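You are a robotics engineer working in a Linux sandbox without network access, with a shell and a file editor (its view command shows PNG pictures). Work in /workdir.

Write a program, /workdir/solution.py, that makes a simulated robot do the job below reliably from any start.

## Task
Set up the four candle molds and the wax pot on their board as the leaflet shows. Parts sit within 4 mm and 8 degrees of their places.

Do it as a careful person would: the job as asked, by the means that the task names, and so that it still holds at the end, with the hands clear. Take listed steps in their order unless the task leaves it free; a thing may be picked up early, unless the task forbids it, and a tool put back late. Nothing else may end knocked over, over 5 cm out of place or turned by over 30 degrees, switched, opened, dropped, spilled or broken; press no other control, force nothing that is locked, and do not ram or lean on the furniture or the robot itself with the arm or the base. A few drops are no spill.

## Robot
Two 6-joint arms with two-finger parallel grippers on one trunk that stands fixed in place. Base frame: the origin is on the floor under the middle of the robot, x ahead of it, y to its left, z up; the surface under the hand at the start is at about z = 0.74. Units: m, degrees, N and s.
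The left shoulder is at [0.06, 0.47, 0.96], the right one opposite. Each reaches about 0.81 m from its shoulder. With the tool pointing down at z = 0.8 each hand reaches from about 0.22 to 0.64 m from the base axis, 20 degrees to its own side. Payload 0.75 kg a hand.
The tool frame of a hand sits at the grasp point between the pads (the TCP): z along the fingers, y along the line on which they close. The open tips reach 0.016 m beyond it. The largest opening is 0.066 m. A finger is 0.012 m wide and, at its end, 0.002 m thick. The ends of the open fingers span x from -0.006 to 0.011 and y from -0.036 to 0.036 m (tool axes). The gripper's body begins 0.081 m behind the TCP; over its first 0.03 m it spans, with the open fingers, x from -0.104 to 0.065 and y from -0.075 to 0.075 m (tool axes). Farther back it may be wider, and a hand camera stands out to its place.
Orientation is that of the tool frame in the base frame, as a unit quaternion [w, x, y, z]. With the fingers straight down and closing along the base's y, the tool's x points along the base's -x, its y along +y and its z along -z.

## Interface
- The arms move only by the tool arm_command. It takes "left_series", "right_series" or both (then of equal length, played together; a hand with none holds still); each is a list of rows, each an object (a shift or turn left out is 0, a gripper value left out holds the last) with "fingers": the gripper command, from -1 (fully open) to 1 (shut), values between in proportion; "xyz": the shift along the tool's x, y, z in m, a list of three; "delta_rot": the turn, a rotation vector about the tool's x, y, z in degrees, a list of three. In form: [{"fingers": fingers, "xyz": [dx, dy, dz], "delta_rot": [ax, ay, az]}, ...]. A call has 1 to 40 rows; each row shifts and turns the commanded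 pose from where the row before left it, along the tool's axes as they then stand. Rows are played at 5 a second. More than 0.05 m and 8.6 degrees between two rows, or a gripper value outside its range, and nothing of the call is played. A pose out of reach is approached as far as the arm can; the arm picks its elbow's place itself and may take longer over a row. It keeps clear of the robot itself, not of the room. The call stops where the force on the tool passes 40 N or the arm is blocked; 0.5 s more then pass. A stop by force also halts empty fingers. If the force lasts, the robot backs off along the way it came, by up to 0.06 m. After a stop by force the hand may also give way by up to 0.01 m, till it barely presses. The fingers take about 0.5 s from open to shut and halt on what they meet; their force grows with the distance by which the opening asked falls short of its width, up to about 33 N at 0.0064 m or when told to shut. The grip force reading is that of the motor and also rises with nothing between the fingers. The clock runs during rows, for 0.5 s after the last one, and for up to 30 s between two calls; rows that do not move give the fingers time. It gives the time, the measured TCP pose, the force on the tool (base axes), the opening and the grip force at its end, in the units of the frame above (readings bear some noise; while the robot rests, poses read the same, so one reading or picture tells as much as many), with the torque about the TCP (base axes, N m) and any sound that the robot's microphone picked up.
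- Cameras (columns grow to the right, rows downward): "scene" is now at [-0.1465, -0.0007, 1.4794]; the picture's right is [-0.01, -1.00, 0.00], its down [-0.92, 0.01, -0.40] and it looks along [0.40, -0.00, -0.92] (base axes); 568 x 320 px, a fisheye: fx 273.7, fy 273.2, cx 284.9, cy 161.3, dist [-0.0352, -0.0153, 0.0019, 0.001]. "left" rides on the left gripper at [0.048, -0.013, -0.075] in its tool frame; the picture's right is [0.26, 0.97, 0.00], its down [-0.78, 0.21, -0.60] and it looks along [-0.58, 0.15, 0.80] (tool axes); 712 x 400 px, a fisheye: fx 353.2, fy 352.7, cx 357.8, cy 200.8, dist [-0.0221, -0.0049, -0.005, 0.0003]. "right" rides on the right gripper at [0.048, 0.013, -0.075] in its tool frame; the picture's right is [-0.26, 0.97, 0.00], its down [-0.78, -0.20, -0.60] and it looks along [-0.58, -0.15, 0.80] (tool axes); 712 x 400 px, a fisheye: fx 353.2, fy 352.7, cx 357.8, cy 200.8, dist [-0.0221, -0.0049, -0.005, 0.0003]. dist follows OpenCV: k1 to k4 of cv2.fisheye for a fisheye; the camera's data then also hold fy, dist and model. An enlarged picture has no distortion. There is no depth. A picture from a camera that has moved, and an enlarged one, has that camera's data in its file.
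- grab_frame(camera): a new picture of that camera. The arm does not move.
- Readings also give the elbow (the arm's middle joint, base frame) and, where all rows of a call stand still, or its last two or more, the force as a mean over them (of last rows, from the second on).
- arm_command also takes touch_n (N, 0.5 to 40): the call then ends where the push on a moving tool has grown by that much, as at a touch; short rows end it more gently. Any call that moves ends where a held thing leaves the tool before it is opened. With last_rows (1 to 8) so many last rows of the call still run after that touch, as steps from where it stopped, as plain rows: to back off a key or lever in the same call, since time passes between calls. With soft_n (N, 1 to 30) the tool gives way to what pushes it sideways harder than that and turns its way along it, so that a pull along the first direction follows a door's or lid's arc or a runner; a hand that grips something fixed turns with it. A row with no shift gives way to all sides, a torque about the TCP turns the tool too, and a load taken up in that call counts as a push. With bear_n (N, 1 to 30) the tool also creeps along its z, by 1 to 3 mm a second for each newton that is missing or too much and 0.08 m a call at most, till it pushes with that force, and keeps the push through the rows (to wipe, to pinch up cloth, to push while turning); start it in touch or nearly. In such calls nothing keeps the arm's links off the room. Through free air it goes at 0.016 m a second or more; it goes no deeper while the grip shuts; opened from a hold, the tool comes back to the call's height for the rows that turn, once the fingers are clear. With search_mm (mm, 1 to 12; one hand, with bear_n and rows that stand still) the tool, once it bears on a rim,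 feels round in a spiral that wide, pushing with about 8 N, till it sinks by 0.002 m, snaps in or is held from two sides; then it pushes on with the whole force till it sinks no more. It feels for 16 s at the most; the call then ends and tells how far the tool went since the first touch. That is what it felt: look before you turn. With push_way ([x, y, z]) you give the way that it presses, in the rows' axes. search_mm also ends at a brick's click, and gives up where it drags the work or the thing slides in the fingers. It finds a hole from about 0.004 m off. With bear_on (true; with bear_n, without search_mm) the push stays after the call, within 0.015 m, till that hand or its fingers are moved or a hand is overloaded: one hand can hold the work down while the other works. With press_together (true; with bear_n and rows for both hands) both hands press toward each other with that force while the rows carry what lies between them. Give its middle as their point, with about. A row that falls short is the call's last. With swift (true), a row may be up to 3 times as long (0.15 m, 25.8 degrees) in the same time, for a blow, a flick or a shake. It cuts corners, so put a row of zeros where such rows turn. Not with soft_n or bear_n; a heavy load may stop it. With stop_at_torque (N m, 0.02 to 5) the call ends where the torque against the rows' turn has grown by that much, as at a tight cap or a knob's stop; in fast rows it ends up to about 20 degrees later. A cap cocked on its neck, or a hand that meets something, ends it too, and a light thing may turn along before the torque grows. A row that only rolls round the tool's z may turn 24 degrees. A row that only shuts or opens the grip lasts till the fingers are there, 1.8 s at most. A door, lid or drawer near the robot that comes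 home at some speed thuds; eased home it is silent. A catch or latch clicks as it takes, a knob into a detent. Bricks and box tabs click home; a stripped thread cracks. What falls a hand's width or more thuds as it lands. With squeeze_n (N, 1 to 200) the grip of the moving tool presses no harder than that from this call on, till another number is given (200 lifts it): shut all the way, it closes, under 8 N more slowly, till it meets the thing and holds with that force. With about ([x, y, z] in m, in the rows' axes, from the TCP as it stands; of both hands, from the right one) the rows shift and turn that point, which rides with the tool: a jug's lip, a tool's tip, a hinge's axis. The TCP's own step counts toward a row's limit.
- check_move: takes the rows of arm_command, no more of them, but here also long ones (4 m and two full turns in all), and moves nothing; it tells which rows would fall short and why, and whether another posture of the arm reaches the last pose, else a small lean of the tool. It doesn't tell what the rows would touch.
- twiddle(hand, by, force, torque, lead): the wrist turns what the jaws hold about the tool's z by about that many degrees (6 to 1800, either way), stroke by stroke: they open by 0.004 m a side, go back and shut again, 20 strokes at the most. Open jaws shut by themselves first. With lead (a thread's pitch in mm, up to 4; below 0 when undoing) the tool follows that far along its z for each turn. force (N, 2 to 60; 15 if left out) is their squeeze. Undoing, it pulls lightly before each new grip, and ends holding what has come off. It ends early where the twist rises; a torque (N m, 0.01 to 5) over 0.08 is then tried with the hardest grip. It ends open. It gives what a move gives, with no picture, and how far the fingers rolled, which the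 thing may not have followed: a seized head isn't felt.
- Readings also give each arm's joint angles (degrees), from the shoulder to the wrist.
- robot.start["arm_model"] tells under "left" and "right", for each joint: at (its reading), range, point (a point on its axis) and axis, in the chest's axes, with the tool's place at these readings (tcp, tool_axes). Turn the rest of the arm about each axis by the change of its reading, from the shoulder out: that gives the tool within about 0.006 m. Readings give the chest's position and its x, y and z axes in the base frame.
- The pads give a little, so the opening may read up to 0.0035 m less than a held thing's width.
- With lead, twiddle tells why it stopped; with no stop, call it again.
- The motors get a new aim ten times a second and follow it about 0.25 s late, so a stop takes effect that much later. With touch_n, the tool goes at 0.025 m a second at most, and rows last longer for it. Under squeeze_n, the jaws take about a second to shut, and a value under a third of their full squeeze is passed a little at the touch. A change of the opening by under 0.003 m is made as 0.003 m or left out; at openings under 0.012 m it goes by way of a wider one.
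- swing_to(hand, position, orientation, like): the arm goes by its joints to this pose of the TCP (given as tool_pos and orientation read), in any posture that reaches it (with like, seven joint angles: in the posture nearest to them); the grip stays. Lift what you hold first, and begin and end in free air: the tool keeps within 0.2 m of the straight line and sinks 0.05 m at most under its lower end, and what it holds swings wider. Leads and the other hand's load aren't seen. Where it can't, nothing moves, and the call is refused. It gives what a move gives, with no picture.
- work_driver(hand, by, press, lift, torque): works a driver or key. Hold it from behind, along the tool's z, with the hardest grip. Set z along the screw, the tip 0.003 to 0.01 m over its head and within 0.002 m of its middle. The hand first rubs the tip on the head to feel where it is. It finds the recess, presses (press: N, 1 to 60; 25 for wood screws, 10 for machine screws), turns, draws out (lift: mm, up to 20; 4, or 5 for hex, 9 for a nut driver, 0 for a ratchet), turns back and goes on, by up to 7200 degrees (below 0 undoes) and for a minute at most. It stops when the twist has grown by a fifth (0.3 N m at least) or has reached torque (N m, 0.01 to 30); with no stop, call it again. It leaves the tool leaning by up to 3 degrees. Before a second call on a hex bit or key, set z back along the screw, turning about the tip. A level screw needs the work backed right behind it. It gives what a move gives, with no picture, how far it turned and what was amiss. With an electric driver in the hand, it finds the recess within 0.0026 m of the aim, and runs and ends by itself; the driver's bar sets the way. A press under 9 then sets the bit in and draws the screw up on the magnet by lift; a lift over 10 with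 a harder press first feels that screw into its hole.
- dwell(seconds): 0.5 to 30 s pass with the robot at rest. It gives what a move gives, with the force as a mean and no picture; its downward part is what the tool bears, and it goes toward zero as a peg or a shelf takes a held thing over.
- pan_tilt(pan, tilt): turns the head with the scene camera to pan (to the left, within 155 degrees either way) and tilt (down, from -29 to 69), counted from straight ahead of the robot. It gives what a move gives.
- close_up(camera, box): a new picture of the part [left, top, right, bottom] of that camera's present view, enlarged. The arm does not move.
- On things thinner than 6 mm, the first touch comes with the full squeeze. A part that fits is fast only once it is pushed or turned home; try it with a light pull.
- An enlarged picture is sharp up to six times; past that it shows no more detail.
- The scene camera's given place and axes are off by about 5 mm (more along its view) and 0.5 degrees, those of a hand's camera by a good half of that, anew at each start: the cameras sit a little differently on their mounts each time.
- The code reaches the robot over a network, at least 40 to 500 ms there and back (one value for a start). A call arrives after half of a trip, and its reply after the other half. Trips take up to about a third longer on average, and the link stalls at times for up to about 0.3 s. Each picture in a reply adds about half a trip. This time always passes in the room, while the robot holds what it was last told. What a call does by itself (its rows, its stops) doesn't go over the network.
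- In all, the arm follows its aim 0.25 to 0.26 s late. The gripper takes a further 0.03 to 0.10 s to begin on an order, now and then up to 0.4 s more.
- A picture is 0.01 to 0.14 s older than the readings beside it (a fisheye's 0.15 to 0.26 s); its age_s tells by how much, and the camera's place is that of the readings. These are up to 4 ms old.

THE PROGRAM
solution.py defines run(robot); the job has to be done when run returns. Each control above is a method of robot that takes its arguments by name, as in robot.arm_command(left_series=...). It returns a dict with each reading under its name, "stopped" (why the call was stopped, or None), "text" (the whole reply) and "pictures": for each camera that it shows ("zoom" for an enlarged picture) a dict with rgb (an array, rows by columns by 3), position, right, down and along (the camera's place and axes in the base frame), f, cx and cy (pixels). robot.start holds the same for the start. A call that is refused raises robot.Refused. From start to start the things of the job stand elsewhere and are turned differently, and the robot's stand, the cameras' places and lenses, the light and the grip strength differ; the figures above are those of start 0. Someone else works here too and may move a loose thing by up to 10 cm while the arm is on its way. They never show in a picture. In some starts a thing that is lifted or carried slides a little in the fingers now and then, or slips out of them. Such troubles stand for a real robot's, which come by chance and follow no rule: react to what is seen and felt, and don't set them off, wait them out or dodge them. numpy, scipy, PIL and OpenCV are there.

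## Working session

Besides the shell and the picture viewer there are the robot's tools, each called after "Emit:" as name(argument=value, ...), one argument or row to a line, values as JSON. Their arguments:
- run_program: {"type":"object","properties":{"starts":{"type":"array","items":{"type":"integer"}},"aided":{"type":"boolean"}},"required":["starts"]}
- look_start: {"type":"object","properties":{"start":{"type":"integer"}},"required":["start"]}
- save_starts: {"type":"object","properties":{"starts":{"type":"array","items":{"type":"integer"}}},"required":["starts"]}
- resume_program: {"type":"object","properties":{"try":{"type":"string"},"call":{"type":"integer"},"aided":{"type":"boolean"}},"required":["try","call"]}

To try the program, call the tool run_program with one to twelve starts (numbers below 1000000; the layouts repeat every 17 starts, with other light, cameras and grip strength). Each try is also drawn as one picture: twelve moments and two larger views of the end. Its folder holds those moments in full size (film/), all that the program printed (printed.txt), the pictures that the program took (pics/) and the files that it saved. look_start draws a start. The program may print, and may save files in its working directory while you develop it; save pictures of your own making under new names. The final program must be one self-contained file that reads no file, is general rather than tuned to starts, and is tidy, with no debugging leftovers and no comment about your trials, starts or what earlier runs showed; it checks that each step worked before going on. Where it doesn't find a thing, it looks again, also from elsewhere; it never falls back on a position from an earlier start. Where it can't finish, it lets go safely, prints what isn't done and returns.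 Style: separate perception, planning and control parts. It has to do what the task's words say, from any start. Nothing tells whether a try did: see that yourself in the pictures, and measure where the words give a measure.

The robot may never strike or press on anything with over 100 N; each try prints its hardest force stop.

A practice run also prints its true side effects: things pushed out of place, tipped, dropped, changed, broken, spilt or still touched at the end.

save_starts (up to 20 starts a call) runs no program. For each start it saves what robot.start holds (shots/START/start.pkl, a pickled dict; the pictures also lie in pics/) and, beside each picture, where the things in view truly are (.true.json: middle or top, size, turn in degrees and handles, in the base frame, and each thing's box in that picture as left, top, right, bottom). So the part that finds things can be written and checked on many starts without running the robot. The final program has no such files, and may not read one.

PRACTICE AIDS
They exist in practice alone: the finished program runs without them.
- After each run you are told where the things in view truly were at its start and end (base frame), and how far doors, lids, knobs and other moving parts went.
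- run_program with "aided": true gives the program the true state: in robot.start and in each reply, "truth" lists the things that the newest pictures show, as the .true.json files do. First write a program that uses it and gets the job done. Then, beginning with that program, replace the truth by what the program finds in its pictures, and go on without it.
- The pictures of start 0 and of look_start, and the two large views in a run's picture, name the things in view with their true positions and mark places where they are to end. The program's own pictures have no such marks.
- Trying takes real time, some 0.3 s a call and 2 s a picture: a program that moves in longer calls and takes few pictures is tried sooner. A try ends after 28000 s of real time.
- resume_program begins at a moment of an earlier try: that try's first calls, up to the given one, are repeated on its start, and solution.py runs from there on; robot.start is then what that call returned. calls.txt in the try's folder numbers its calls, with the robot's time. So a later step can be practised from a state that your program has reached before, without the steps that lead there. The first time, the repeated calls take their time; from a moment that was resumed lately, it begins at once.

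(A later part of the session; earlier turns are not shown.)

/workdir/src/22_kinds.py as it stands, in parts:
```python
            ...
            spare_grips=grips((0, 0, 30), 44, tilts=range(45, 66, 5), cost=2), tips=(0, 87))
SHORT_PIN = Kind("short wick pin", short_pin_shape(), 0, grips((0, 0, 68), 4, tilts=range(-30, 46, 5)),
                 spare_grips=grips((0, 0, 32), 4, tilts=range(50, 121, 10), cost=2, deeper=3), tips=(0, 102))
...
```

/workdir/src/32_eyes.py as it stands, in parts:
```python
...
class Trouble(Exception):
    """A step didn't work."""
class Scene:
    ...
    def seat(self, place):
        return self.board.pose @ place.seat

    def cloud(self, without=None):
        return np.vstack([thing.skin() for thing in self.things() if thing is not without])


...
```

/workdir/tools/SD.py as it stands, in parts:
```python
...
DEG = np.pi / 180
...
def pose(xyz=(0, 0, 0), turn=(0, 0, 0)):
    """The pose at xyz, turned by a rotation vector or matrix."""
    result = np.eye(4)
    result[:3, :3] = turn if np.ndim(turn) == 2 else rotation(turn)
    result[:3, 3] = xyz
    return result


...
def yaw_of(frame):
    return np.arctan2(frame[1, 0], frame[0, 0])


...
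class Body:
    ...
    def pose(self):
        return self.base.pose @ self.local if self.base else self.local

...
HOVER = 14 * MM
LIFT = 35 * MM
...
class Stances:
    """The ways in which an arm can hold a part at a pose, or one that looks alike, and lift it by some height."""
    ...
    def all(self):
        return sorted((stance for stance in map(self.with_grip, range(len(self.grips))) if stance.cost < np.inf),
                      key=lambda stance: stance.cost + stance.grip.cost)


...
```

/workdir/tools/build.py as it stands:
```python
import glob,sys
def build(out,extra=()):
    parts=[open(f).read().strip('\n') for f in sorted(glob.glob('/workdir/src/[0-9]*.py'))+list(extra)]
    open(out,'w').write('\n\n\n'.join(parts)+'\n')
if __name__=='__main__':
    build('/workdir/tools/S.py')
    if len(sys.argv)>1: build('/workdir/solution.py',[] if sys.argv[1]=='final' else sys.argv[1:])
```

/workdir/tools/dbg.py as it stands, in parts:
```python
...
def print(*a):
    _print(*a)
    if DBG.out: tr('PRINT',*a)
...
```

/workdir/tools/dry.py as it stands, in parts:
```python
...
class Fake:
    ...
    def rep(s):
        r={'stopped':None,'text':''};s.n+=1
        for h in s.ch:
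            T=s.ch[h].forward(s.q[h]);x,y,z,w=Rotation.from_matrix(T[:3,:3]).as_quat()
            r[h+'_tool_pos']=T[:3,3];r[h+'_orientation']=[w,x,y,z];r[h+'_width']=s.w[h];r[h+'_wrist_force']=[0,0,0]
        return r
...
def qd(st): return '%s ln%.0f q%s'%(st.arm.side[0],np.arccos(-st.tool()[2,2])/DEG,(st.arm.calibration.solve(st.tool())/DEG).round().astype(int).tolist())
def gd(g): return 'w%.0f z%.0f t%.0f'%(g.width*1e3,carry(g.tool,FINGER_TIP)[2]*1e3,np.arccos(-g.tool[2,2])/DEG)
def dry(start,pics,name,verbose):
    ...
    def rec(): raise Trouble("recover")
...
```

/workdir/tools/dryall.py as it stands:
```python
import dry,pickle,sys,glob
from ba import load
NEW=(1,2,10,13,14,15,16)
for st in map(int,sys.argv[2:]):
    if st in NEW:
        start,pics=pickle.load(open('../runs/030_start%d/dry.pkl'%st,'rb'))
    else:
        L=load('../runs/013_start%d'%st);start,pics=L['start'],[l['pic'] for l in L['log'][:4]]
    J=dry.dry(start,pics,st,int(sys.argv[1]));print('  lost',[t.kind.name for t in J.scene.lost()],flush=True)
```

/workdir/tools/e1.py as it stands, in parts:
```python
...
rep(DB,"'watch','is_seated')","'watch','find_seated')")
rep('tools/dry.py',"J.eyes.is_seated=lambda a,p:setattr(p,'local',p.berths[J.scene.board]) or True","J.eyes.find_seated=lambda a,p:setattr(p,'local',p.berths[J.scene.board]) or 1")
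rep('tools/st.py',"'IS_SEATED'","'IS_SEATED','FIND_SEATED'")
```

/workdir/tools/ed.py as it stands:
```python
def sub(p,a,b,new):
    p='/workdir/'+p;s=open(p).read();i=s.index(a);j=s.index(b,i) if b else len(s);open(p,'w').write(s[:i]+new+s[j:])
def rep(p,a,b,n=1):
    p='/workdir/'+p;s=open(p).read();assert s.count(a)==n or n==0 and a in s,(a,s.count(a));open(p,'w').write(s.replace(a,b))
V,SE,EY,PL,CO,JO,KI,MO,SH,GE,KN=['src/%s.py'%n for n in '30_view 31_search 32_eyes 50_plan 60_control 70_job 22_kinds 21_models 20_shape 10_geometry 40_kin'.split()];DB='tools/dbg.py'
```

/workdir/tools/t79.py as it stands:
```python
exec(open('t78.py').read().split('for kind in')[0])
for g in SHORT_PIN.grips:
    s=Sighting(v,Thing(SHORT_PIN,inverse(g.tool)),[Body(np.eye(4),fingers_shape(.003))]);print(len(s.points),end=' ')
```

```bash
cd /workdir/tools; export OMP_NUM_THREADS=1 OPENBLAS_NUM_THREADS=1; sed -i 's/tilts=range(-30, 46, 5)),$/tilts=range(-45, 31, 5)),/' ../src/22_kinds.py; grep -n "^SHORT_PIN" ../src/22_kinds.py; python3 t79.py; echo; python3 build.py; cat dry.py; (timeout 560 python3 dryall.py 0 1 2 10 13 14 15 16 17 > o1.txt 2>&1 & timeout 560 python3 dryall.py 0 20 21 22 23 24 25 26 28 29 > o2.txt 2>&1; wait); cat o1.txt o2.txt | cut -c1-260
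```

```text
109:SHORT_PIN = Kind("short wick pin", short_pin_shape(), 0, grips((0, 0, 68), 4, tilts=range(-45, 31, 5)),
64 84 106 120 135 148 163 188 183 177 163 144 125 100 80 52 64 82 105 122 137 150 166 189 183 178 166 142 121 102 78 50 
from ba import *
import sys,time,pickle,os
class Fake:
    Refused=RuntimeError
    def __init__(s,start,pics):
        s.start=start;s.pics=pics;s.ch={h:Chain(start,h) for h in('left','right')}
        s.q={h:s.ch[h].solve(tool_pose(start,h)) for h in s.ch};s.aim={};s.t=0;s.w={h:0.066 for h in s.ch};s.n=0;s.held=0
    def rep(s):
        r={'stopped':None,'text':''};s.n+=1
        for h in s.ch:
            T=s.ch[h].forward(s.q[h]);x,y,z,w=Rotation.from_matrix(T[:3,:3]).as_quat()
            r[h+'_tool_pos']=T[:3,3];r[h+'_orientation']=[w,x,y,z];r[h+'_width']=s.w[h];r[h+'_wrist_force']=[0,0,0]
        return r
    def go(s,h):
        u=s.ch[h].solve(s.aim[h]);assert np.isfinite(u).all(),'aim out of reach'
        g=s.ch[h].weight_torques(s.q[h]);b=Arm.FRICTION+Arm.LOADED_FRICTION*abs(g);c=u+Arm.SOFTNESS*g
        s.q[h]=np.clip(s.q[h],c-b,c+b)
    def swing_to(s,hand,position,orientation,like):
        w,x,y,z=orientation;s.aim[hand]=pose(position,Rotation.from_quat([x,y,z,w]).as_matrix());s.go(hand);return s.rep()
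    def arm_command(s,**k):
        for n,rows in k.items():
            h=n[:-7];s.t+=0.8+0.2*len(rows)
            for r in rows:
                if 'fingers' in r: s.w[h]=0.033*(1-r['fingers']) or s.held
                if 'xyz' in r: s.aim[h]=nudged(s.aim[h],np.r_[r['xyz'],np.array(r['delta_rot'])*DEG]);s.go(h)
        return s.rep()
    def dwell(s,**k): return s.rep()
    def pan_tilt(s,**k): return s.rep()
    def grab_frame(s,camera): return {'pictures':{'scene':s.pics.pop(0)}}
    def close_up(s,camera,box): return {'pictures':{'zoom':s.pics.pop(0)}}
def desc(st):
    T=st.tool();q=st.arm.calibration.solve(T)/DEG
    g=st.grip.tool;c=carry(g,FINGER_TIP)*1e3
    return '%s ln%2.0f l%2.0f e%3.0f c%4.1f'%(st.arm.side[0],np.arccos(-T[2,2])/DEG,q[1],q[2],st.cost)+' cant%.0f'%(lean_of(st.where)/DEG)*int(lean_of(st.where)>0.02)
def qd(st): return '%s ln%.0f q%s'%(st.arm.side[0],np.arccos(-st.tool()[2,2])/DEG,(st.arm.calibration.solve(st.tool())/DEG).round().astype(int).tolist())
def gd(g): return 'w%.0f z%.0f t%.0f'%(g.width*1e3,carry(g.tool,FINGER_TIP)[2]*1e3,np.arccos(-g.tool[2,2])/DEG)
def dry(start,pics,name,verbose):
    f=Fake(start,pics);J=Job(f)
    J.eyes.find_mount=lambda a:setattr(a,'mount_measured',True)
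    def cal(arm): arm.calibration.learn(arm.angles(),arm.pose,np.eye(6)*1e-9);return True
    J.eyes.calibrate=cal;J.eyes.find_part=lambda *a:None;J.eyes.check_load=lambda *a:None;J.eyes.watch=lambda *x:None;J.eyes.find_seated=lambda a,p:setattr(p,'local',p.berths[J.scene.board]) or 1
    co=J.close_on
    def close_on(arm,grip,part): f.held=grip.width;co(arm,grip,part)
    J.close_on=close_on;pl=J.planner.plan
    def plan(part,place,n):
        t=time.time();p=pl(part,place,n)
        if not p: print('  no plan',part.kind.name);return
        g=p.put.grip
        if verbose or p.meetings or not p.arrives or p.take.cost+p.put.cost+g.cost>9:
            print('  %-14s'%part.kind.name,desc(p.take),'|',desc(p.put),'w%.0f g%.1f'%(g.width*1e3,g.cost),'AIR'+''.join('\n        %s %s -> %s %s'%(qd(a),gd(a.grip),qd(b),gd(b.grip)) for a,b in p.meetings) if p.meetings else '' if p.arrives else 'TABLE',"%.1fs"%(time.time()-t))
        return p
    J.planner.plan=plan;t=time.time();print(name)
    def rec(): raise Trouble("recover")
    J.recover=rec
    import S;S.print=lambda m:m.startswith('Placed') or print('  >',m)
    try: J.run()
    except Trouble as e: print('  TROUBLE',e)
    print('  calls',f.n,'time',round(f.t),'cpu',round(time.time()-t))
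    return J
if __name__=='__main__':
  for st in map(int,sys.argv[2:]):
    L=load('../runs/013_start%d'%st);dry(L['start'],[l['pic'] for l in L['log'][:4]],st,int(sys.argv[1]))
1
  > All parts are in place.
  calls 311 time 904 cpu 35
  lost []
2
  bridge         l ln15 l63 e 43 c 2.9 | l ln15 l31 e 83 c 4.9 w16 g2.6  3.4s
  wick bar       r ln30 l43 e 89 c 1.5 | r ln34 l64 e 36 c 7.3 cant4 w58 g2.0  0.3s
  > All parts are in place.
  calls 304 time 888 cpu 34
  lost []
10
  > All parts are in place.
  calls 310 time 875 cpu 33
  lost []
13
  > All parts are in place.
  calls 299 time 825 cpu 41
  lost []
14
  bridge         l ln21 l60 e 52 c 2.1 | l ln17 l27 e 90 c 9.2 cant4 w19 g7.6  29.1s
  wick bar       r ln10 l59 e 50 c 0.2 | r ln10 l56 e 57 c 0.2 w16 g0.0 TABLE 14.5s
  > All parts are in place.
  calls 313 time 897 cpu 90
  lost []
15
  bridge         l ln45 l69 e 43 c 5.4 | l ln45 l37 e 84 c 9.5 w16 g0.0  7.6s
  votive mold    r ln15 l51 e 63 c 0.4 | r ln15 l60 e 43 c 0.4 w45 g0.0 TABLE 0.2s
  votive mold    r ln15 l56 e 52 c 0.4 | r ln15 l60 e 43 c 0.4 w45 g0.0 TABLE 1.5s
  wick bar       r ln 5 l62 e 44 c 0.1 | r ln 5 l55 e 57 c 0.0 w16 g0.0 TABLE 5.7s
  wick bar       l ln35 l68 e 38 c 3.9 | l ln35 l44 e 76 c 7.4 w16 g0.0  0.2s
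  no plan wick bar
  > Setback: no wick bar is to be seen that a hand can bring to its place.
  > Setback: recover.
  > Setback: recover.
  > Setback: recover.
  > Setback: recover.
  > Setback: recover.
  > Setback: recover.
  > Setback: recover.
  > Giving up: too many setbacks.
  > Not in place: 1 x wick bar, 1 x wax pot
  calls 322 time 933 cpu 68
  lost []
16
  > All parts are in place.
  calls 302 time 830 cpu 41
  lost []
17
  votive mold    r ln45 l59 e 56 c 3.9 | r ln45 l65 e 43 c 9.6 w45 g0.0  0.1s
  wick bar       r ln35 l43 e 93 c 2.0 | r ln35 l65 e 34 c 7.6 w16 g0.0  0.6s
  > All parts are in place.
  calls 309 time 877 cpu 39
  lost []
20
  > All parts are in place.
  calls 305 time 884 cpu 33
  lost []
21
  wide panel     l ln55 l34 e118 c10.7 | r ln15 l54 e 44 c 1.0 w4 g0.0 AIR
        l ln34 q[35, 29, 76, 34, 83, 79] w4 z45 t55 -> r ln36 q[64, 29, 70, -8, 46, 19] w4 z87 t15 6.9s
  wide panel     l ln10 l32 e 86 c 0.2 | r ln 0 l50 e 51 c 0.0 w4 g0.0 AIR
        l ln62 q[27, 34, 83, 60, 87, 53] w4 z87 t10 -> r ln39 q[69, 29, 77, -27, 43, 34] w4 z45 t110
        r ln97 q[37, 53, 73, 93, 98, 31] w4 z45 t110 -> l ln47 q[74, 12, 104, -54, 40, 49] w4 z45 t110
        l ln72 q[26, 38, 84, 68, 91, 43] w4 z45 t110 -> r ln40 q[71, 31, 71, -33, 50, 35] w4 z87 t0 3.9s
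  narrow panel   l ln10 l49 e 54 c 0.2 | r ln15 l50 e 53 c 1.1 w4 g0.0 AIR
        l ln46 q[71, 40, 62, -41, 50, 35] w4 z87 t10 -> r ln60 q[23, 33, 87, 60, 82, 37] w4 z45 t110
        r ln35 q[59, 38, 60, 12, 48, -17] w4 z45 t110 -> l ln105 q[22, 46, 103, 100, 101, 34] w4 z45 t110
        l ln49 q[37, 43, 57, 50, 76, -58] w4 z45 t110 -> r ln55 q[32, 30, 84, 62, 63, 109] w4 z87 t15 10.0s
  narrow panel   l ln55 l37 e111 c 9.9 | r ln15 l41 e 69 c 0.8 w4 g0.0 AIR
        l ln34 q[35, 29, 76, 34, 83, 79] w4 z45 t55 -> r ln36 q[64, 29, 69, -8, 46, 19] w4 z87 t15 5.3s
  collar         l ln 0 l41 e 83 c 0.0 | l ln 0 l60 e 47 c 0.0 w25 g0.0 TABLE 0.5s
  bridge         l ln10 l36 e 96 c 0.2 | l ln10 l63 e 42 c 0.3 w16 g0.0 TABLE 10.1s
  long wick pin  l ln50 l41 e 91 c 4.1 | r ln25 l41 e 64 c 1.5 w14 g0.0 AIR
        l ln46 q[49, 50, 43, 44, 70, 131] w4 z70 t50 -> r ln36 q[34, 18, 88, 38, 70, 123] w14 z106 t25 21.4s
  votive mold    r ln45 l46 e 84 c 4.1 | r ln45 l69 e 36 c 7.3 w45 g0.0  0.0s
  votive mold    r ln35 l53 e 66 c 2.1 | r ln35 l64 e 41 c 9.1 w45 g0.0  0.8s
  wick bar       r ln 0 l40 e 88 c 0.0 | r ln 0 l56 e 56 c 0.0 w16 g0.0 TABLE 4.8s
  wick bar       l ln35 l63 e 49 c 2.4 | l ln35 l66 e 33 c 8.3 w16 g0.0  0.3s
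  wick bar       r ln40 l37 e109 c 3.0 | r ln40 l67 e 33 c 9.9 cant4 w16 g0.0  0.8s
  wax pot        r ln 5 l10 e131 c 0.2 | r ln 5 l44 e 70 c 0.0 w55 g0.0 TABLE 0.5s
  > All parts are in place.
  calls 471 time 1537 cpu 106
  lost []
22
  wick bar       r ln20 l38 e 96 c 0.9 | r ln24 l63 e 35 c 6.3 cant4 w58 g2.0  0.9s
  > All parts are in place.
  calls 293 time 814 cpu 31
  lost []
23
  votive mold    r ln10 l60 e 43 c 0.2 | r ln10 l47 e 69 c 0.2 w45 g0.0 TABLE 0.4s
  votive mold    r ln 0 l28 e105 c 0.0 | r ln 0 l55 e 53 c 0.0 w45 g0.0 TABLE 2.1s
  wick bar       r ln35 l49 e 78 c 3.0 | r ln35 l68 e 29 c10.6 cant4 w16 g0.0  1.1s
  wick bar       r ln25 l67 e 37 c 1.9 | r ln25 l63 e 45 c 1.2 w16 g0.0 TABLE 5.1s
  wick bar       r ln 0 l51 e 66 c 0.0 | r ln 0 l57 e 53 c 0.0 w16 g0.0 TABLE 14.5s
  > All parts are in place.
  calls 348 time 1046 cpu 62
  lost []
24
  narrow panel   l ln35 l23 e110 c 5.9 | l ln35 l55 e 48 c15.7 w4 g0.0  11.1s
  bridge         l ln20 l46 e 78 c 3.1 | l ln20 l56 e 36 c 7.2 cant4 w16 g0.0  2.0s
  short wick pin l ln40 l53 e 61 c 3.1 | l ln40 l62 e 40 c10.2 w4 g0.0  0.3s
  > All parts are in place.
  calls 309 time 940 cpu 57
  lost []
25
  wick bar       l ln20 l65 e 41 c 1.1 | l ln20 l39 e 81 c 4.3 w16 g4.0  0.9s
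  > All parts are in place.
  calls 305 time 880 cpu 41
  lost []
26
  > All parts are in place.
  calls 302 time 849 cpu 39
  lost []
28
  wide panel     l ln20 l32 e 88 c 0.6 | r ln25 l56 e 43 c 3.4 w59 g2.0 AIR
        l ln36 q[60, 37, 63, 5, 44, 5] w4 z87 t20 -> r ln55 q[24, 34, 80, 51, 89, 71] w4 z45 t110
        r ln35 q[59, 38, 60, 12, 48, -17] w4 z45 t110 -> l ln105 q[20, 47, 103, 99, 102, 33] w4 z45 t110
        l ln73 q[25, 34, 90, 72, 86, -90] w4 z45 t110 -> r ln36 q[57, 28, 74, 14, 44, -89] w59 z90 t25 9.8s
  wide panel     l ln35 l54 e 59 c 2.5 | r ln35 l64 e 32 c 5.5 w4 g0.0 AIR
        l ln33 q[48, 33, 69, 34, 74, 128] w4 z45 t35 -> r ln45 q[43, 18, 92, 49, 55, 123] w4 z87 t35 1.2s
  narrow panel   l ln40 l56 e 59 c 3.6 | r ln30 l49 e 59 c 9.2 w4 g0.0 AIR
        l ln37 q[34, 23, 86, 39, 72, 74] w4 z45 t40 -> r ln33 q[65, 35, 57, -11, 56, 13] w4 z87 t30 6.4s
  narrow panel   l ln55 l27 e138 c 9.9 | r ln20 l52 e 50 c 2.8 w4 g0.0 AIR
        l ln52 q[36, 48, 51, 53, 82, 80] w4 z45 t55 -> r ln23 q[54, 28, 65, -4, 64, 0] w4 z87 t20 1.8s
  bridge         l ln10 l20 e130 c 1.2 | l ln10 l43 e 84 c 0.2 w16 g0.0 TABLE 17.6s
  bridge         r ln21 l57 e 57 c 2.1 | r ln17 l56 e 37 c 9.5 cant4 w19 g7.6  16.1s
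  long wick pin  l ln50 l39 e 94 c 4.1 | r ln30 l46 e 56 c 3.2 w14 g0.0 AIR
        l ln46 q[49, 50, 43, 44, 70, 131] w4 z70 t50 -> r ln41 q[32, 16, 92, 44, 66, 118] w14 z106 t30 17.7s
  wick bar       r ln20 l36 e 99 c 3.7 | r ln20 l62 e 35 c 5.2 w16 g4.0  0.1s
  wick bar       r ln 0 l52 e 63 c 0.0 | r ln 0 l55 e 57 c 0.0 w16 g0.0 TABLE 6.5s
  wick bar       r ln 5 l42 e 85 c 0.0 | r ln 5 l52 e 63 c 0.0 w16 g0.0 TABLE 4.4s
  wax pot        r ln 0 l25 e105 c 0.0 | r ln 0 l39 e 79 c 0.0 w55 g0.0 TABLE 0.6s
  > All parts are in place.
  calls 453 time 1475 cpu 133
  lost []
29
  > All parts are in place.
  calls 307 time 901 cpu 36
  lost []
```

```bash
cd /workdir/tools; export OMP_NUM_THREADS=1 OPENBLAS_NUM_THREADS=1; python3 - <<'E'
from ed import *
rep('tools/dry.py','''    def rec(): raise Trouble("recover")
    J.recover=rec
''','''    J.eyes.find_load=lambda *a:True
''')
rep('tools/dry.py','''        if not p: print('  no plan',part.kind.name);return
''','''        if not p:
            print('  no plan',part.kind.name,part.pose[:3,3],yaw_of(part.pose)/DEG,J.scene.seat(place)[:3,3],yaw_of(J.scene.seat(place))/DEG)
            kind=part.kind;cloud=J.scene.cloud(without=part)
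            for arm in J.arms:
                for s in (Stances(arm,kind,kind.grips,part.pose,LIFT,cloud),Stances(arm,kind,kind.grips,J.scene.seat(place),max(place.gates)+HOVER,cloud,0,kind.cants)):
                    print('     ',arm.side,np.isfinite(s.bounds).sum(),len(s.all()),[(qd(x),gd(x.grip),round(x.cost,1)) for x in s.all()[:2]])
            return
''')
E
timeout 560 python3 dryall.py 0 15 2>&1 | cut -c1-260; grep -h "fill wick bar" -A1 ../runs/03[345]_start100/trace.txt | cut -c1-120; grep -h "insert\|set_down\|PRINT" ../runs/035_start100/trace.txt | cut -c1-120
```

```text
15
  bridge         l ln45 l69 e 43 c 5.4 | l ln45 l37 e 84 c 9.5 w16 g0.0  8.0s
  votive mold    r ln15 l51 e 63 c 0.4 | r ln15 l60 e 43 c 0.4 w45 g0.0 TABLE 0.2s
  votive mold    r ln15 l56 e 52 c 0.4 | r ln15 l60 e 43 c 0.4 w45 g0.0 TABLE 2.2s
  wick bar       r ln 5 l62 e 44 c 0.1 | r ln 5 l55 e 57 c 0.0 w16 g0.0 TABLE 4.2s
  wick bar       l ln35 l68 e 38 c 3.9 | l ln35 l44 e 76 c 7.4 w16 g0.0  0.1s
  no plan wick bar [ 0.641 -0.055  0.74 ] 132.16051604548184 [0.543 0.175 0.794] 0.06847916403496411
      left 0 0 []
      left 396 196 [('l ln0 q[32, 53, 51, 0, 76, -58]', 'w58 z11 t0', np.float64(1.6)), ('l ln0 q[32, 53, 51, 0, 76, -58]', 'w58 z11 t0', np.float64(1.6))]
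      right 12 0 []
      right 0 0 []
  > Setback: no wick bar is to be seen that a hand can bring to its place.
  no plan wick bar [ 0.641 -0.055  0.74 ] 132.16051604548184 [0.543 0.175 0.794] 0.06847916403496411
      left 0 0 []
      left 396 196 [('l ln0 q[32, 53, 51, 0, 76, -58]', 'w58 z11 t0', np.float64(1.6)), ('l ln0 q[32, 53, 51, 0, 76, -58]', 'w58 z11 t0', np.float64(1.6))]
      right 12 0 []
      right 0 0 []
  > Setback: no wick bar is to be seen that a hand can bring to its place.
  wick bar       r ln40 l66 e 45 c14.4 | r ln40 l65 e 47 c 3.0 w58 g14.0 TABLE 7.6s
  > All parts are in place.
  calls 366 time 1069 cpu 99
  lost []
 487 1127.2 fill wick bar (74.0 0.0 54.0)
 487 1127.2   take r lean40 c3.1 w16 q[14 56 68 45 57 75]
--
 519 1217.5 fill wick bar (6.0 0.0 54.0)
 519 1217.5   take l lean35 c3.3 w16 q[ 62  67  41   8  40 -14]
--
 551 1293.2 fill wick bar (-62.0 0.0 54.0)
 551 1293.2   take r lean37 c4.1 w20 q[  31   68   40   24   39 -118]
--
 565 1351.9 fill wick bar (-62.0 0.0 54.0)
 565 1351.9   take r lean36 c4.9 w20 q[34 66 45  6 32 78]
--
 572 1389.8 fill wick bar (-62.0 0.0 54.0)
 572 1389.8 PRINT Setback: no wick bar is to be seen that a hand can bring to its place.
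--
 573 1402.5 fill wick bar (-62.0 0.0 54.0)
 573 1402.5 PRINT Setback: no wick bar is to be seen that a hand can bring to its place.
--
 574 1414.6 fill wick bar (-62.0 0.0 54.0)
 574 1414.6 PRINT Setback: no wick bar is to be seen that a hand can bring to its place.
--
 575 1425.4 fill wick bar (-62.0 0.0 54.0)
 575 1425.4 PRINT Setback: no wick bar is to be seen that a hand can bring to its place.
--
 576 1437.8 fill wick bar (-62.0 0.0 54.0)
 576 1437.8 PRINT Setback: no wick bar is to be seen that a hand can bring to its place.
--
 577 1451.5 fill wick bar (-62.0 0.0 54.0)
 577 1451.5 PRINT Setback: no wick bar is to be seen that a hand can bring to its place.
--
 551 1293.4 fill wick bar (-62.0 0.0 54.0)
 551 1293.4   take r lean35 c9.7 w58 q[36 65 44  4 34 -9]
--
 568 1360.5 fill wick bar (-62.0 0.0 54.0)
 568 1360.5   take l lean0 c0.0 w16 q[ 55  61  45   0  76 -67]
--
 551 1293.4 fill wick bar (-62.0 0.0 54.0)
 551 1293.4   take r lean37 c9.5 w20 q[32 68 41 23 38 63]
--
 569 1360.0 fill wick bar (-62.0 0.0 54.0)
 569 1360.0   take r lean36 c8.9 w20 q[34 66 45  6 32 78]
--
 579 1407.8 fill wick bar (-62.0 0.0 54.0)
 579 1407.8   take r lean40 c11.1 w58 q[ 36  66  45   8  28 -14]
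--
 600 1477.7 fill wick bar (-62.0 0.0 54.0)
 600 1477.7   take l lean0 c0.0 w16 q[ 55  61  45   0  76 -67]
 566 1348.2 PRINT Setback: the fingers missed the wick bar.
 576 1396.1 PRINT Setback: the right arm doesn't reach there.
 596 1470.0   set_down r lean40 c0.0 w58 q[ 70  64  48 -42  77 113]
 610 1509.5   insert l lean0 c0.0 w16 q[31 53 52  0 77 30]
 632 1552.7   PRINT Placed a wick bar.
 632 1552.7 PRINT Giving up: enough.
 635 1563.6 PRINT Not in place: 1 x wax pot
 635 1563.6 PRINT placed 17 calls 635 t 1563.6 cpu 61
```

```bash
cd /workdir; ls; wc -l src/*; cat tools/build.py; ls runs | tail -5
```

```text
pics
runs
shots
solution.py
src
src_bak_0605
start0
tools
view
    21 src/00_head.py
   103 src/10_geometry.py
   129 src/20_shape.py
   108 src/21_models.py
   147 src/22_kinds.py
   373 src/30_view.py
   169 src/31_search.py
   248 src/32_eyes.py
   117 src/40_kin.py
   359 src/50_plan.py
   154 src/60_control.py
   325 src/70_job.py
  2253 total
import glob,sys
def build(out,extra=()):
    parts=[open(f).read().strip('\n') for f in sorted(glob.glob('/workdir/src/[0-9]*.py'))+list(extra)]
    open(out,'w').write('\n\n\n'.join(parts)+'\n')
if __name__=='__main__':
    build('/workdir/tools/S.py')
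    if len(sys.argv)>1: build('/workdir/solution.py',[] if sys.argv[1]=='final' else sys.argv[1:])
042_start118
042_start119
042_start121
042_start125
042_start126
```

```bash
cd /workdir; cat src/70_job.py
```

```text
# ======================================================================================================================
# The job
# ======================================================================================================================

PARKED = np.array([-21, -18.5, 115.5, 0, 83, -21]) * DEG
# Outward from the shoulder and sideways. An arm that presses down slides outward, so most of them are short.
TRIED_OFFSETS = np.array([(-0.4, 0), (-0.9, 0), (-0.4, 0.9), (-0.4, -0.9), (0.6, 0), (-1.4, 0.8), (-1.4, -0.8), (0, 0)]) * MM
SCAN_SPOTS = np.array(list(itertools.product((0.34, 0.55), (-0.42, -0.14, 0.14, 0.42), (TABLE_Z,))))
CLEAR_HEIGHT = 0.98
INSPECTION_HEIGHT = 0.17
MOST_ATTEMPTS = 8


class Job:
    def __init__(self, robot):
        self.link, self.scene, self.places = Link(robot), Scene(), leaflet_steps()
        self.arms = [Arm(self.link, side) for side in ("left", "right")]
        self.eyes, self.planner = Eyes(self.link, self.scene), Planner(self.scene, self.arms)

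    def run(self):
        for task in (self.work, self.withdraw):
            try:
                task()
            except Trouble as trouble:
                print(f"Giving up: {trouble}.")
        undone = Counter(place.kind.name for place in self.places if place not in self.scene.placed)
        print("Not in place: " + ", ".join(f"{count} x {name}" for name, count in undone.items()) if undone
              else "All parts are in place.")

    def work(self):
        while len(self.scene.placed) < len(self.places):
            self.next_step()

    def next_step(self):
        """Fills the next place. After a setback it takes stock and tries again, in other postures where it can."""
        setbacks, upset = 0, False
        for arm in self.arms:
            arm.mishaps.clear()
        for _ in range(MOST_ATTEMPTS):
            try:
                if upset:
                    self.recover()
                self.get_bearings(setbacks)
                upset = False
                if self.fill(self.planner.next_place(self.places), setbacks):
                    return
            except Trouble as trouble:
                print(f"Setback: {trouble}.")
                setbacks, upset = setbacks + 1, True
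                for arm in self.arms:
                    arm.mishaps.append(arm.angles())
        raise Trouble("too many setbacks")

    def withdraw(self):
        """Puts down what is still held and takes the hands away."""
        self.free_hands()
        for arm in self.arms:
            if arm.load:
                self.put_down(arm)
            self.park(arm)

    def free_hands(self):
        """Notes what has slipped from the fingers, and takes the empty hands away."""
        self.link.call("dwell", seconds=1)
        for arm in self.arms:
            if arm.load and arm.width() < 1.5 * MM:
                arm.load.fall()
                arm.load = None
            if not arm.load and not is_parked(arm):
                arm.set_fingers(max(arm.opening, arm.width()))
                with suppress(Trouble):
                    arm.move(backed(arm.pose, 30 * MM))
                self.park(arm)

    def recover(self):
        """Frees the hands after a setback. One that holds a part goes on with the grip as it now is, if that can be seen."""
        self.free_hands()
        for arm in self.arms:
            if arm.load:
                self.travel(arm, climb(arm, arm.angles(), CLEAR_HEIGHT)[-1])
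                seen = self.eyes.find_load(arm)
                arm.grip = Grip(inverse(arm.load.local), arm.grip.width, arm.grip.opening, 0)
                if not seen:
                    self.put_down(arm)

    def get_bearings(self, setbacks):
        """Finds out what isn't known: where the cameras sit, where the things are and how the arms' readings are off."""
        for arm in self.arms:
            if not arm.mount_measured:
                self.travel(arm, PARKED + np.array([0, 0, 0, 0, 0, 20 * DEG]) * setbacks)
                self.eyes.find_mount(arm)
        for part in self.scene.lost():
            if part.fell_from is not None:
                self.look_round(part)
        if self.scene.board.lost or (self.scene.lost() and setbacks % 3 < 2):
            for arm in self.arms:
                self.park(arm)
            self.eyes.survey()
        for arm in self.arms[::-1]:
            self.calibrate(arm)
        if self.scene.lost():
            self.comb_table(self.scene.lost()[0].pose[:3, 3])

    def calibrate(self, arm):
        tried = []
        while len(arm.calibration.samples) < 5:
            if len(tried) == 10:
                self.scene.board.lost = True
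                raise Trouble(f"the {arm.side} camera doesn't find the board")
            tried.append(self.planner.calibration_posture(arm, tried))
            self.go(arm, arm.calibration.forward(tried[-1]))
            self.eyes.calibrate(arm)

    def look_round(self, part):
        """Looks for a fallen part from several sides."""
        spot, looks = part.fell_from[:3, 3] - (0, 0, 0.02), []
        arm = self.planner.nearest_arm(spot)
        arm.set_fingers(WIDEST)
        for angles in self.planner.postures_round(arm, spot):
            self.go(arm, arm.calibration.forward(angles))
            looks.append(self.eyes.hand_view(arm, square_round(spot, 0.1), 0))
        if looks:
            self.eyes.find_fallen(part, looks)

    def comb_table(self, last_seen):
        """Looks for lost things from the hands, outward from where one was last seen."""
        for spot in sorted(SCAN_SPOTS, key=lambda spot: np.linalg.norm(spot - last_seen)):
            arm = self.planner.nearest_arm(spot)
            if self.scene.lost() and not arm.load and self.look_at(arm, spot, 0.26):
                self.eyes.scan(arm, spot)

    def look_at(self, arm, spot, height):
        """Brings a hand's camera to a height above a spot; tells whether it could."""
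        postures = self.planner.viewing_postures(arm, [spot], [height])
        if postures:
            self.go(arm, arm.calibration.forward(postures[0]))
        return bool(postures)

    def travel(self, arm, angles):
        arm.follow(self.planner.route(arm, angles), 0.6 if arm.load else 1.0)

    def park(self, arm):
        if not is_parked(arm):
            self.travel(arm, PARKED)

    def go(self, arm, tool, alone=True):
        """Brings a hand to a pose over the top of everything; if alone, with the other hand out of the way."""
        for other in self.arms:
            if other is not arm and alone:
                self.park(other)
        angles = arm.calibration.solve(tool)
        if not np.isfinite(angles).all():
            raise Trouble(f"the {arm.side} arm doesn't reach there")
        self.travel(arm, angles)

    def fill(self, place, setbacks):
        """Brings a part to a place, or as far as a spot on the table on the way there; tells whether it has arrived."""
        for part in self.planner.parts_for(place, self.places):
            if self.has_fallen_into(part, place):
                arm = self.planner.nearest_arm(part.middle())
                part.put_on(self.scene.board)
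                self.look_at(arm, part.middle(), INSPECTION_HEIGHT)
                return self.confirm(arm, part, place, setbacks)
            if plan := self.planner.plan(part, place, setbacks):
                return self.carry_out(plan, part, place) and self.confirm(plan.put.arm, part, place, setbacks)
            if part.base in self.arms:
                return self.put_down(part.base)
        raise Trouble(f"no {place.kind.name} is to be seen that a hand can bring to its place")

    def has_fallen_into(self, part, place):
        return (part.fell_from is not None and self.scene.board in part.berths
                and part.kind.is_near(part.pose, self.scene.seat(place)))

    def carry_out(self, plan, part, place):
        """Follows a plan as long as the part is held as planned; tells whether it has been let go in its place."""
        arm, seat = plan.put.arm, inverse(self.scene.board.pose) @ plan.put.where
        if not plan.take.arm.load:
            self.take(plan.take, part)
        if plan.take.arm.grip is not plan.take.grip:
            return False
        for giving, taking in plan.meetings:
            self.hand_over(giving, taking)
        if plan.arrives:
            self.insert(arm, seat, place)
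        else:
            self.go(arm, arm.pose_for(raised(plan.put.where, HOVER)))
            self.eyes.check_load(arm)
            self.set_down(arm, plan.put.where)
        return plan.arrives

    def confirm(self, arm, part, place, setbacks):
        """Checks that a part is all the way down in its place, in doubt with a second look from higher up."""
        seat, slack = part.berths[self.scene.board], (2.5 + 0.6 * setbacks) * MM
        support = self.eyes.find_seated(arm, part)
        if (support < 0.65 or not sits(part, seat, slack)) and self.look_at(arm, part.middle(), INSPECTION_HEIGHT):
            support = self.eyes.find_seated(arm, part)
        if support > 0.4 and sits(part, seat, slack):
            self.scene.placed[place] = part
            print(f"Placed a {part.kind.name}.")
            return True
        part.fall()
        if support > 0.75:
            part.lost, part.berths = False, {}
        raise Trouble(f"the {part.kind.name} doesn't sit in its place")

    def close_on(self, arm, grip, part):
        """Goes in from the stand-off and shuts the fingers on the part, which they centre and square up."""
        tool = part.pose @ grip.tool
        arm.settle(backed(tool, STAND_OFF / 2), FINGER_TIP, 1.2 * MM)
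        arm.move(tool, 0.3)
        arm.settle(tool, FINGER_TIP, 0.8 * MM)
        if arm.miss(tool, FINGER_TIP) > 5 * MM:
            raise Trouble(f"the fingers don't get round the {part.kind.name}")
        arm.set_fingers(0.0)
        if not max(1.5 * MM, grip.width - 4.5 * MM) < arm.width() < grip.width + 2.5 * MM:
            arm.set_fingers(grip.opening)
            raise Trouble(f"the fingers missed the {part.kind.name}")
        off = step_between(TIPS, inverse(arm.pose) @ tool @ TIPS) * (1, 0, 1, 0, 1, 0)
        if grip.squared and arm.width() < grip.squared.width + 0.3 * MM:
            grip = grip.squared
        arm.load, arm.grip, arm.first_hold = part, grip, nudged(TIPS, off) @ inverse(grip.tool @ TIPS)
        part.base, part.local, part.fell_from = arm, arm.first_hold, None

    def take(self, stance, part):
        arm, part.pose, part.handled = stance.arm, stance.where, True
        arm.set_fingers(stance.grip.opening)
        self.go(arm, backed(stance.tool(), STAND_OFF))
        self.eyes.find_part(arm, part)
        self.close_on(arm, stance.grip, part)
        arm.move(raised(arm.pose, LIFT), 0.25, free=False)
        self.eyes.check_load(arm)

    def let_go(self, arm):
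        arm.load = None
        arm.set_fingers(arm.grip.opening)
        arm.move(backed(arm.pose, STAND_OFF), 0.4)

    def hand_over(self, giving, taking):
        giver, taker, part = giving.arm, taking.arm, giving.arm.load
        self.go(giver, giver.pose_for(giving.where))
        self.eyes.check_load(giver)
        giver.first_hold = part.local = part.local @ inverse(giving.where) @ taking.where
        taker.set_fingers(taking.grip.opening)
        self.go(taker, backed(part.pose @ taking.grip.tool, STAND_OFF), alone=False)
        self.eyes.find_part(taker, part)
        self.close_on(taker, taking.grip, part)
        self.let_go(giver)
        giver.move(backed(giver.pose, STAND_OFF))
        self.park(giver)
        self.eyes.check_load(taker)

    def set_down(self, arm, where):
        self.lower(arm, where, 0)
        arm.load.base, arm.load.local = None, shifted(where, (arm.load.pose - where)[:3, 3] * (1, 1, 0))
        self.let_go(arm)

    def put_down(self, arm):
        """Gets rid of a load that can't be taken any farther as it is held. It may topple once it is let go."""
        part, where = arm.load, self.planner.resting_place(arm)
        self.go(arm, arm.pose_for(raised(where, HOVER)))
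        self.set_down(arm, where)
        part.fall()

    def lower(self, arm, seat, end):
        """Lowers the load in growing strides to a height above a seat, or till something bears it; gives its height."""
        height = aimed = arm.load.pose[2, 3] - seat[2, 3]
        stride, unloaded = 8 * MM, arm.upward_force()
        while height > end + 1.5 * MM:
            goal = (end or -2.5 * MM) if aimed > end else aimed - 3 * MM
            aimed, stride = aimed - stride if aimed - stride > goal + 2 * MM else goal, min(stride + 2 * MM, 16 * MM)
            arm.move(arm.pose_for(raised(seat, aimed)), 0.2, free=False)
            height = arm.load.pose[2, 3] - seat[2, 3]
            if height - aimed > (2.5 if arm.upward_force() > unloaded + 4.5 else 9) * MM:
                break
        return height

    def line_up(self, arm, seat, gates, gate, height, attempt):
        """Brings the load's foot to a height just above a gate, and gives the seat as it has to be aimed for there."""
        board, free = self.scene.board, gate == max(gates)
        for _ in range(3):
            self.eyes.watch(arm, raised(board.pose @ seat, gate)[:3, 3], gates[gate], free, attempt > 0)
            goal = board.pose @ shifted(seat, self.planner.guides_offset(gates[gate]))
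            goal = shifted(goal, TRIED_OFFSETS[attempt] @ arm.outward_and_sideways())
            tool, foot = arm.pose_for(raised(goal, height)), arm.load.local[:3, 3]
            near = arm.miss(tool, foot) < 2.5 * MM or not free
            arm.settle(tool, foot, (0.6 if near else 1.5) * MM, free)
            if near:
                break
        return goal

    def pass_gate(self, arm, seat, gates, gate):
        """Lowers the load through a gate to the next one or to its seat, trying to each side where it is held up."""
        end, rim = max((other + 3 * MM for other in gates if other < gate), default=0), gate
        for attempt in range(len(TRIED_OFFSETS)):
            goal = self.line_up(arm, seat, gates, gate, rim + 3 * MM, attempt)
            height = self.lower(arm, goal, end)
            if height < end + np.clip(0.4 * (gate - end), (1.9 + 0.3 * attempt) * MM, 8 * MM):
                return
            rim = max(gate, height)
            arm.move(arm.pose_for(raised(goal, rim + 4 * MM)), free=False)
        raise Trouble(f"the {arm.load.kind.name} doesn't go in")

    def insert(self, arm, seat, place):
        """Puts the load into a place; the seat is that of the place, turned or canted as the load is to go in."""
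        board, part = self.scene.board, arm.load
        self.go(arm, arm.pose_for(raised(board.pose @ seat, max(place.gates) + HOVER)))
        part.berths[board] = part.kind.nearest_alike(place.seat, seat)
        for gate in sorted(place.gates, reverse=True):
            self.pass_gate(arm, seat, place.gates, gate)
        part.put_on(board)
        self.let_go(arm)


def sits(part, seat, slack):
    """Whether a part is near a seat on its base, with no corner higher than it belongs by more than the slack."""
    rise = carry(part.local, part.shape.corners)[:, 2] - carry(seat, part.shape.corners)[:, 2]
    return part.kind.is_near(part.local, seat) and rise.max() < slack


def is_parked(arm):
    return np.abs(arm.angles() - PARKED).max() < 5 * DEG


def run(robot):
    Job(robot).run()
```

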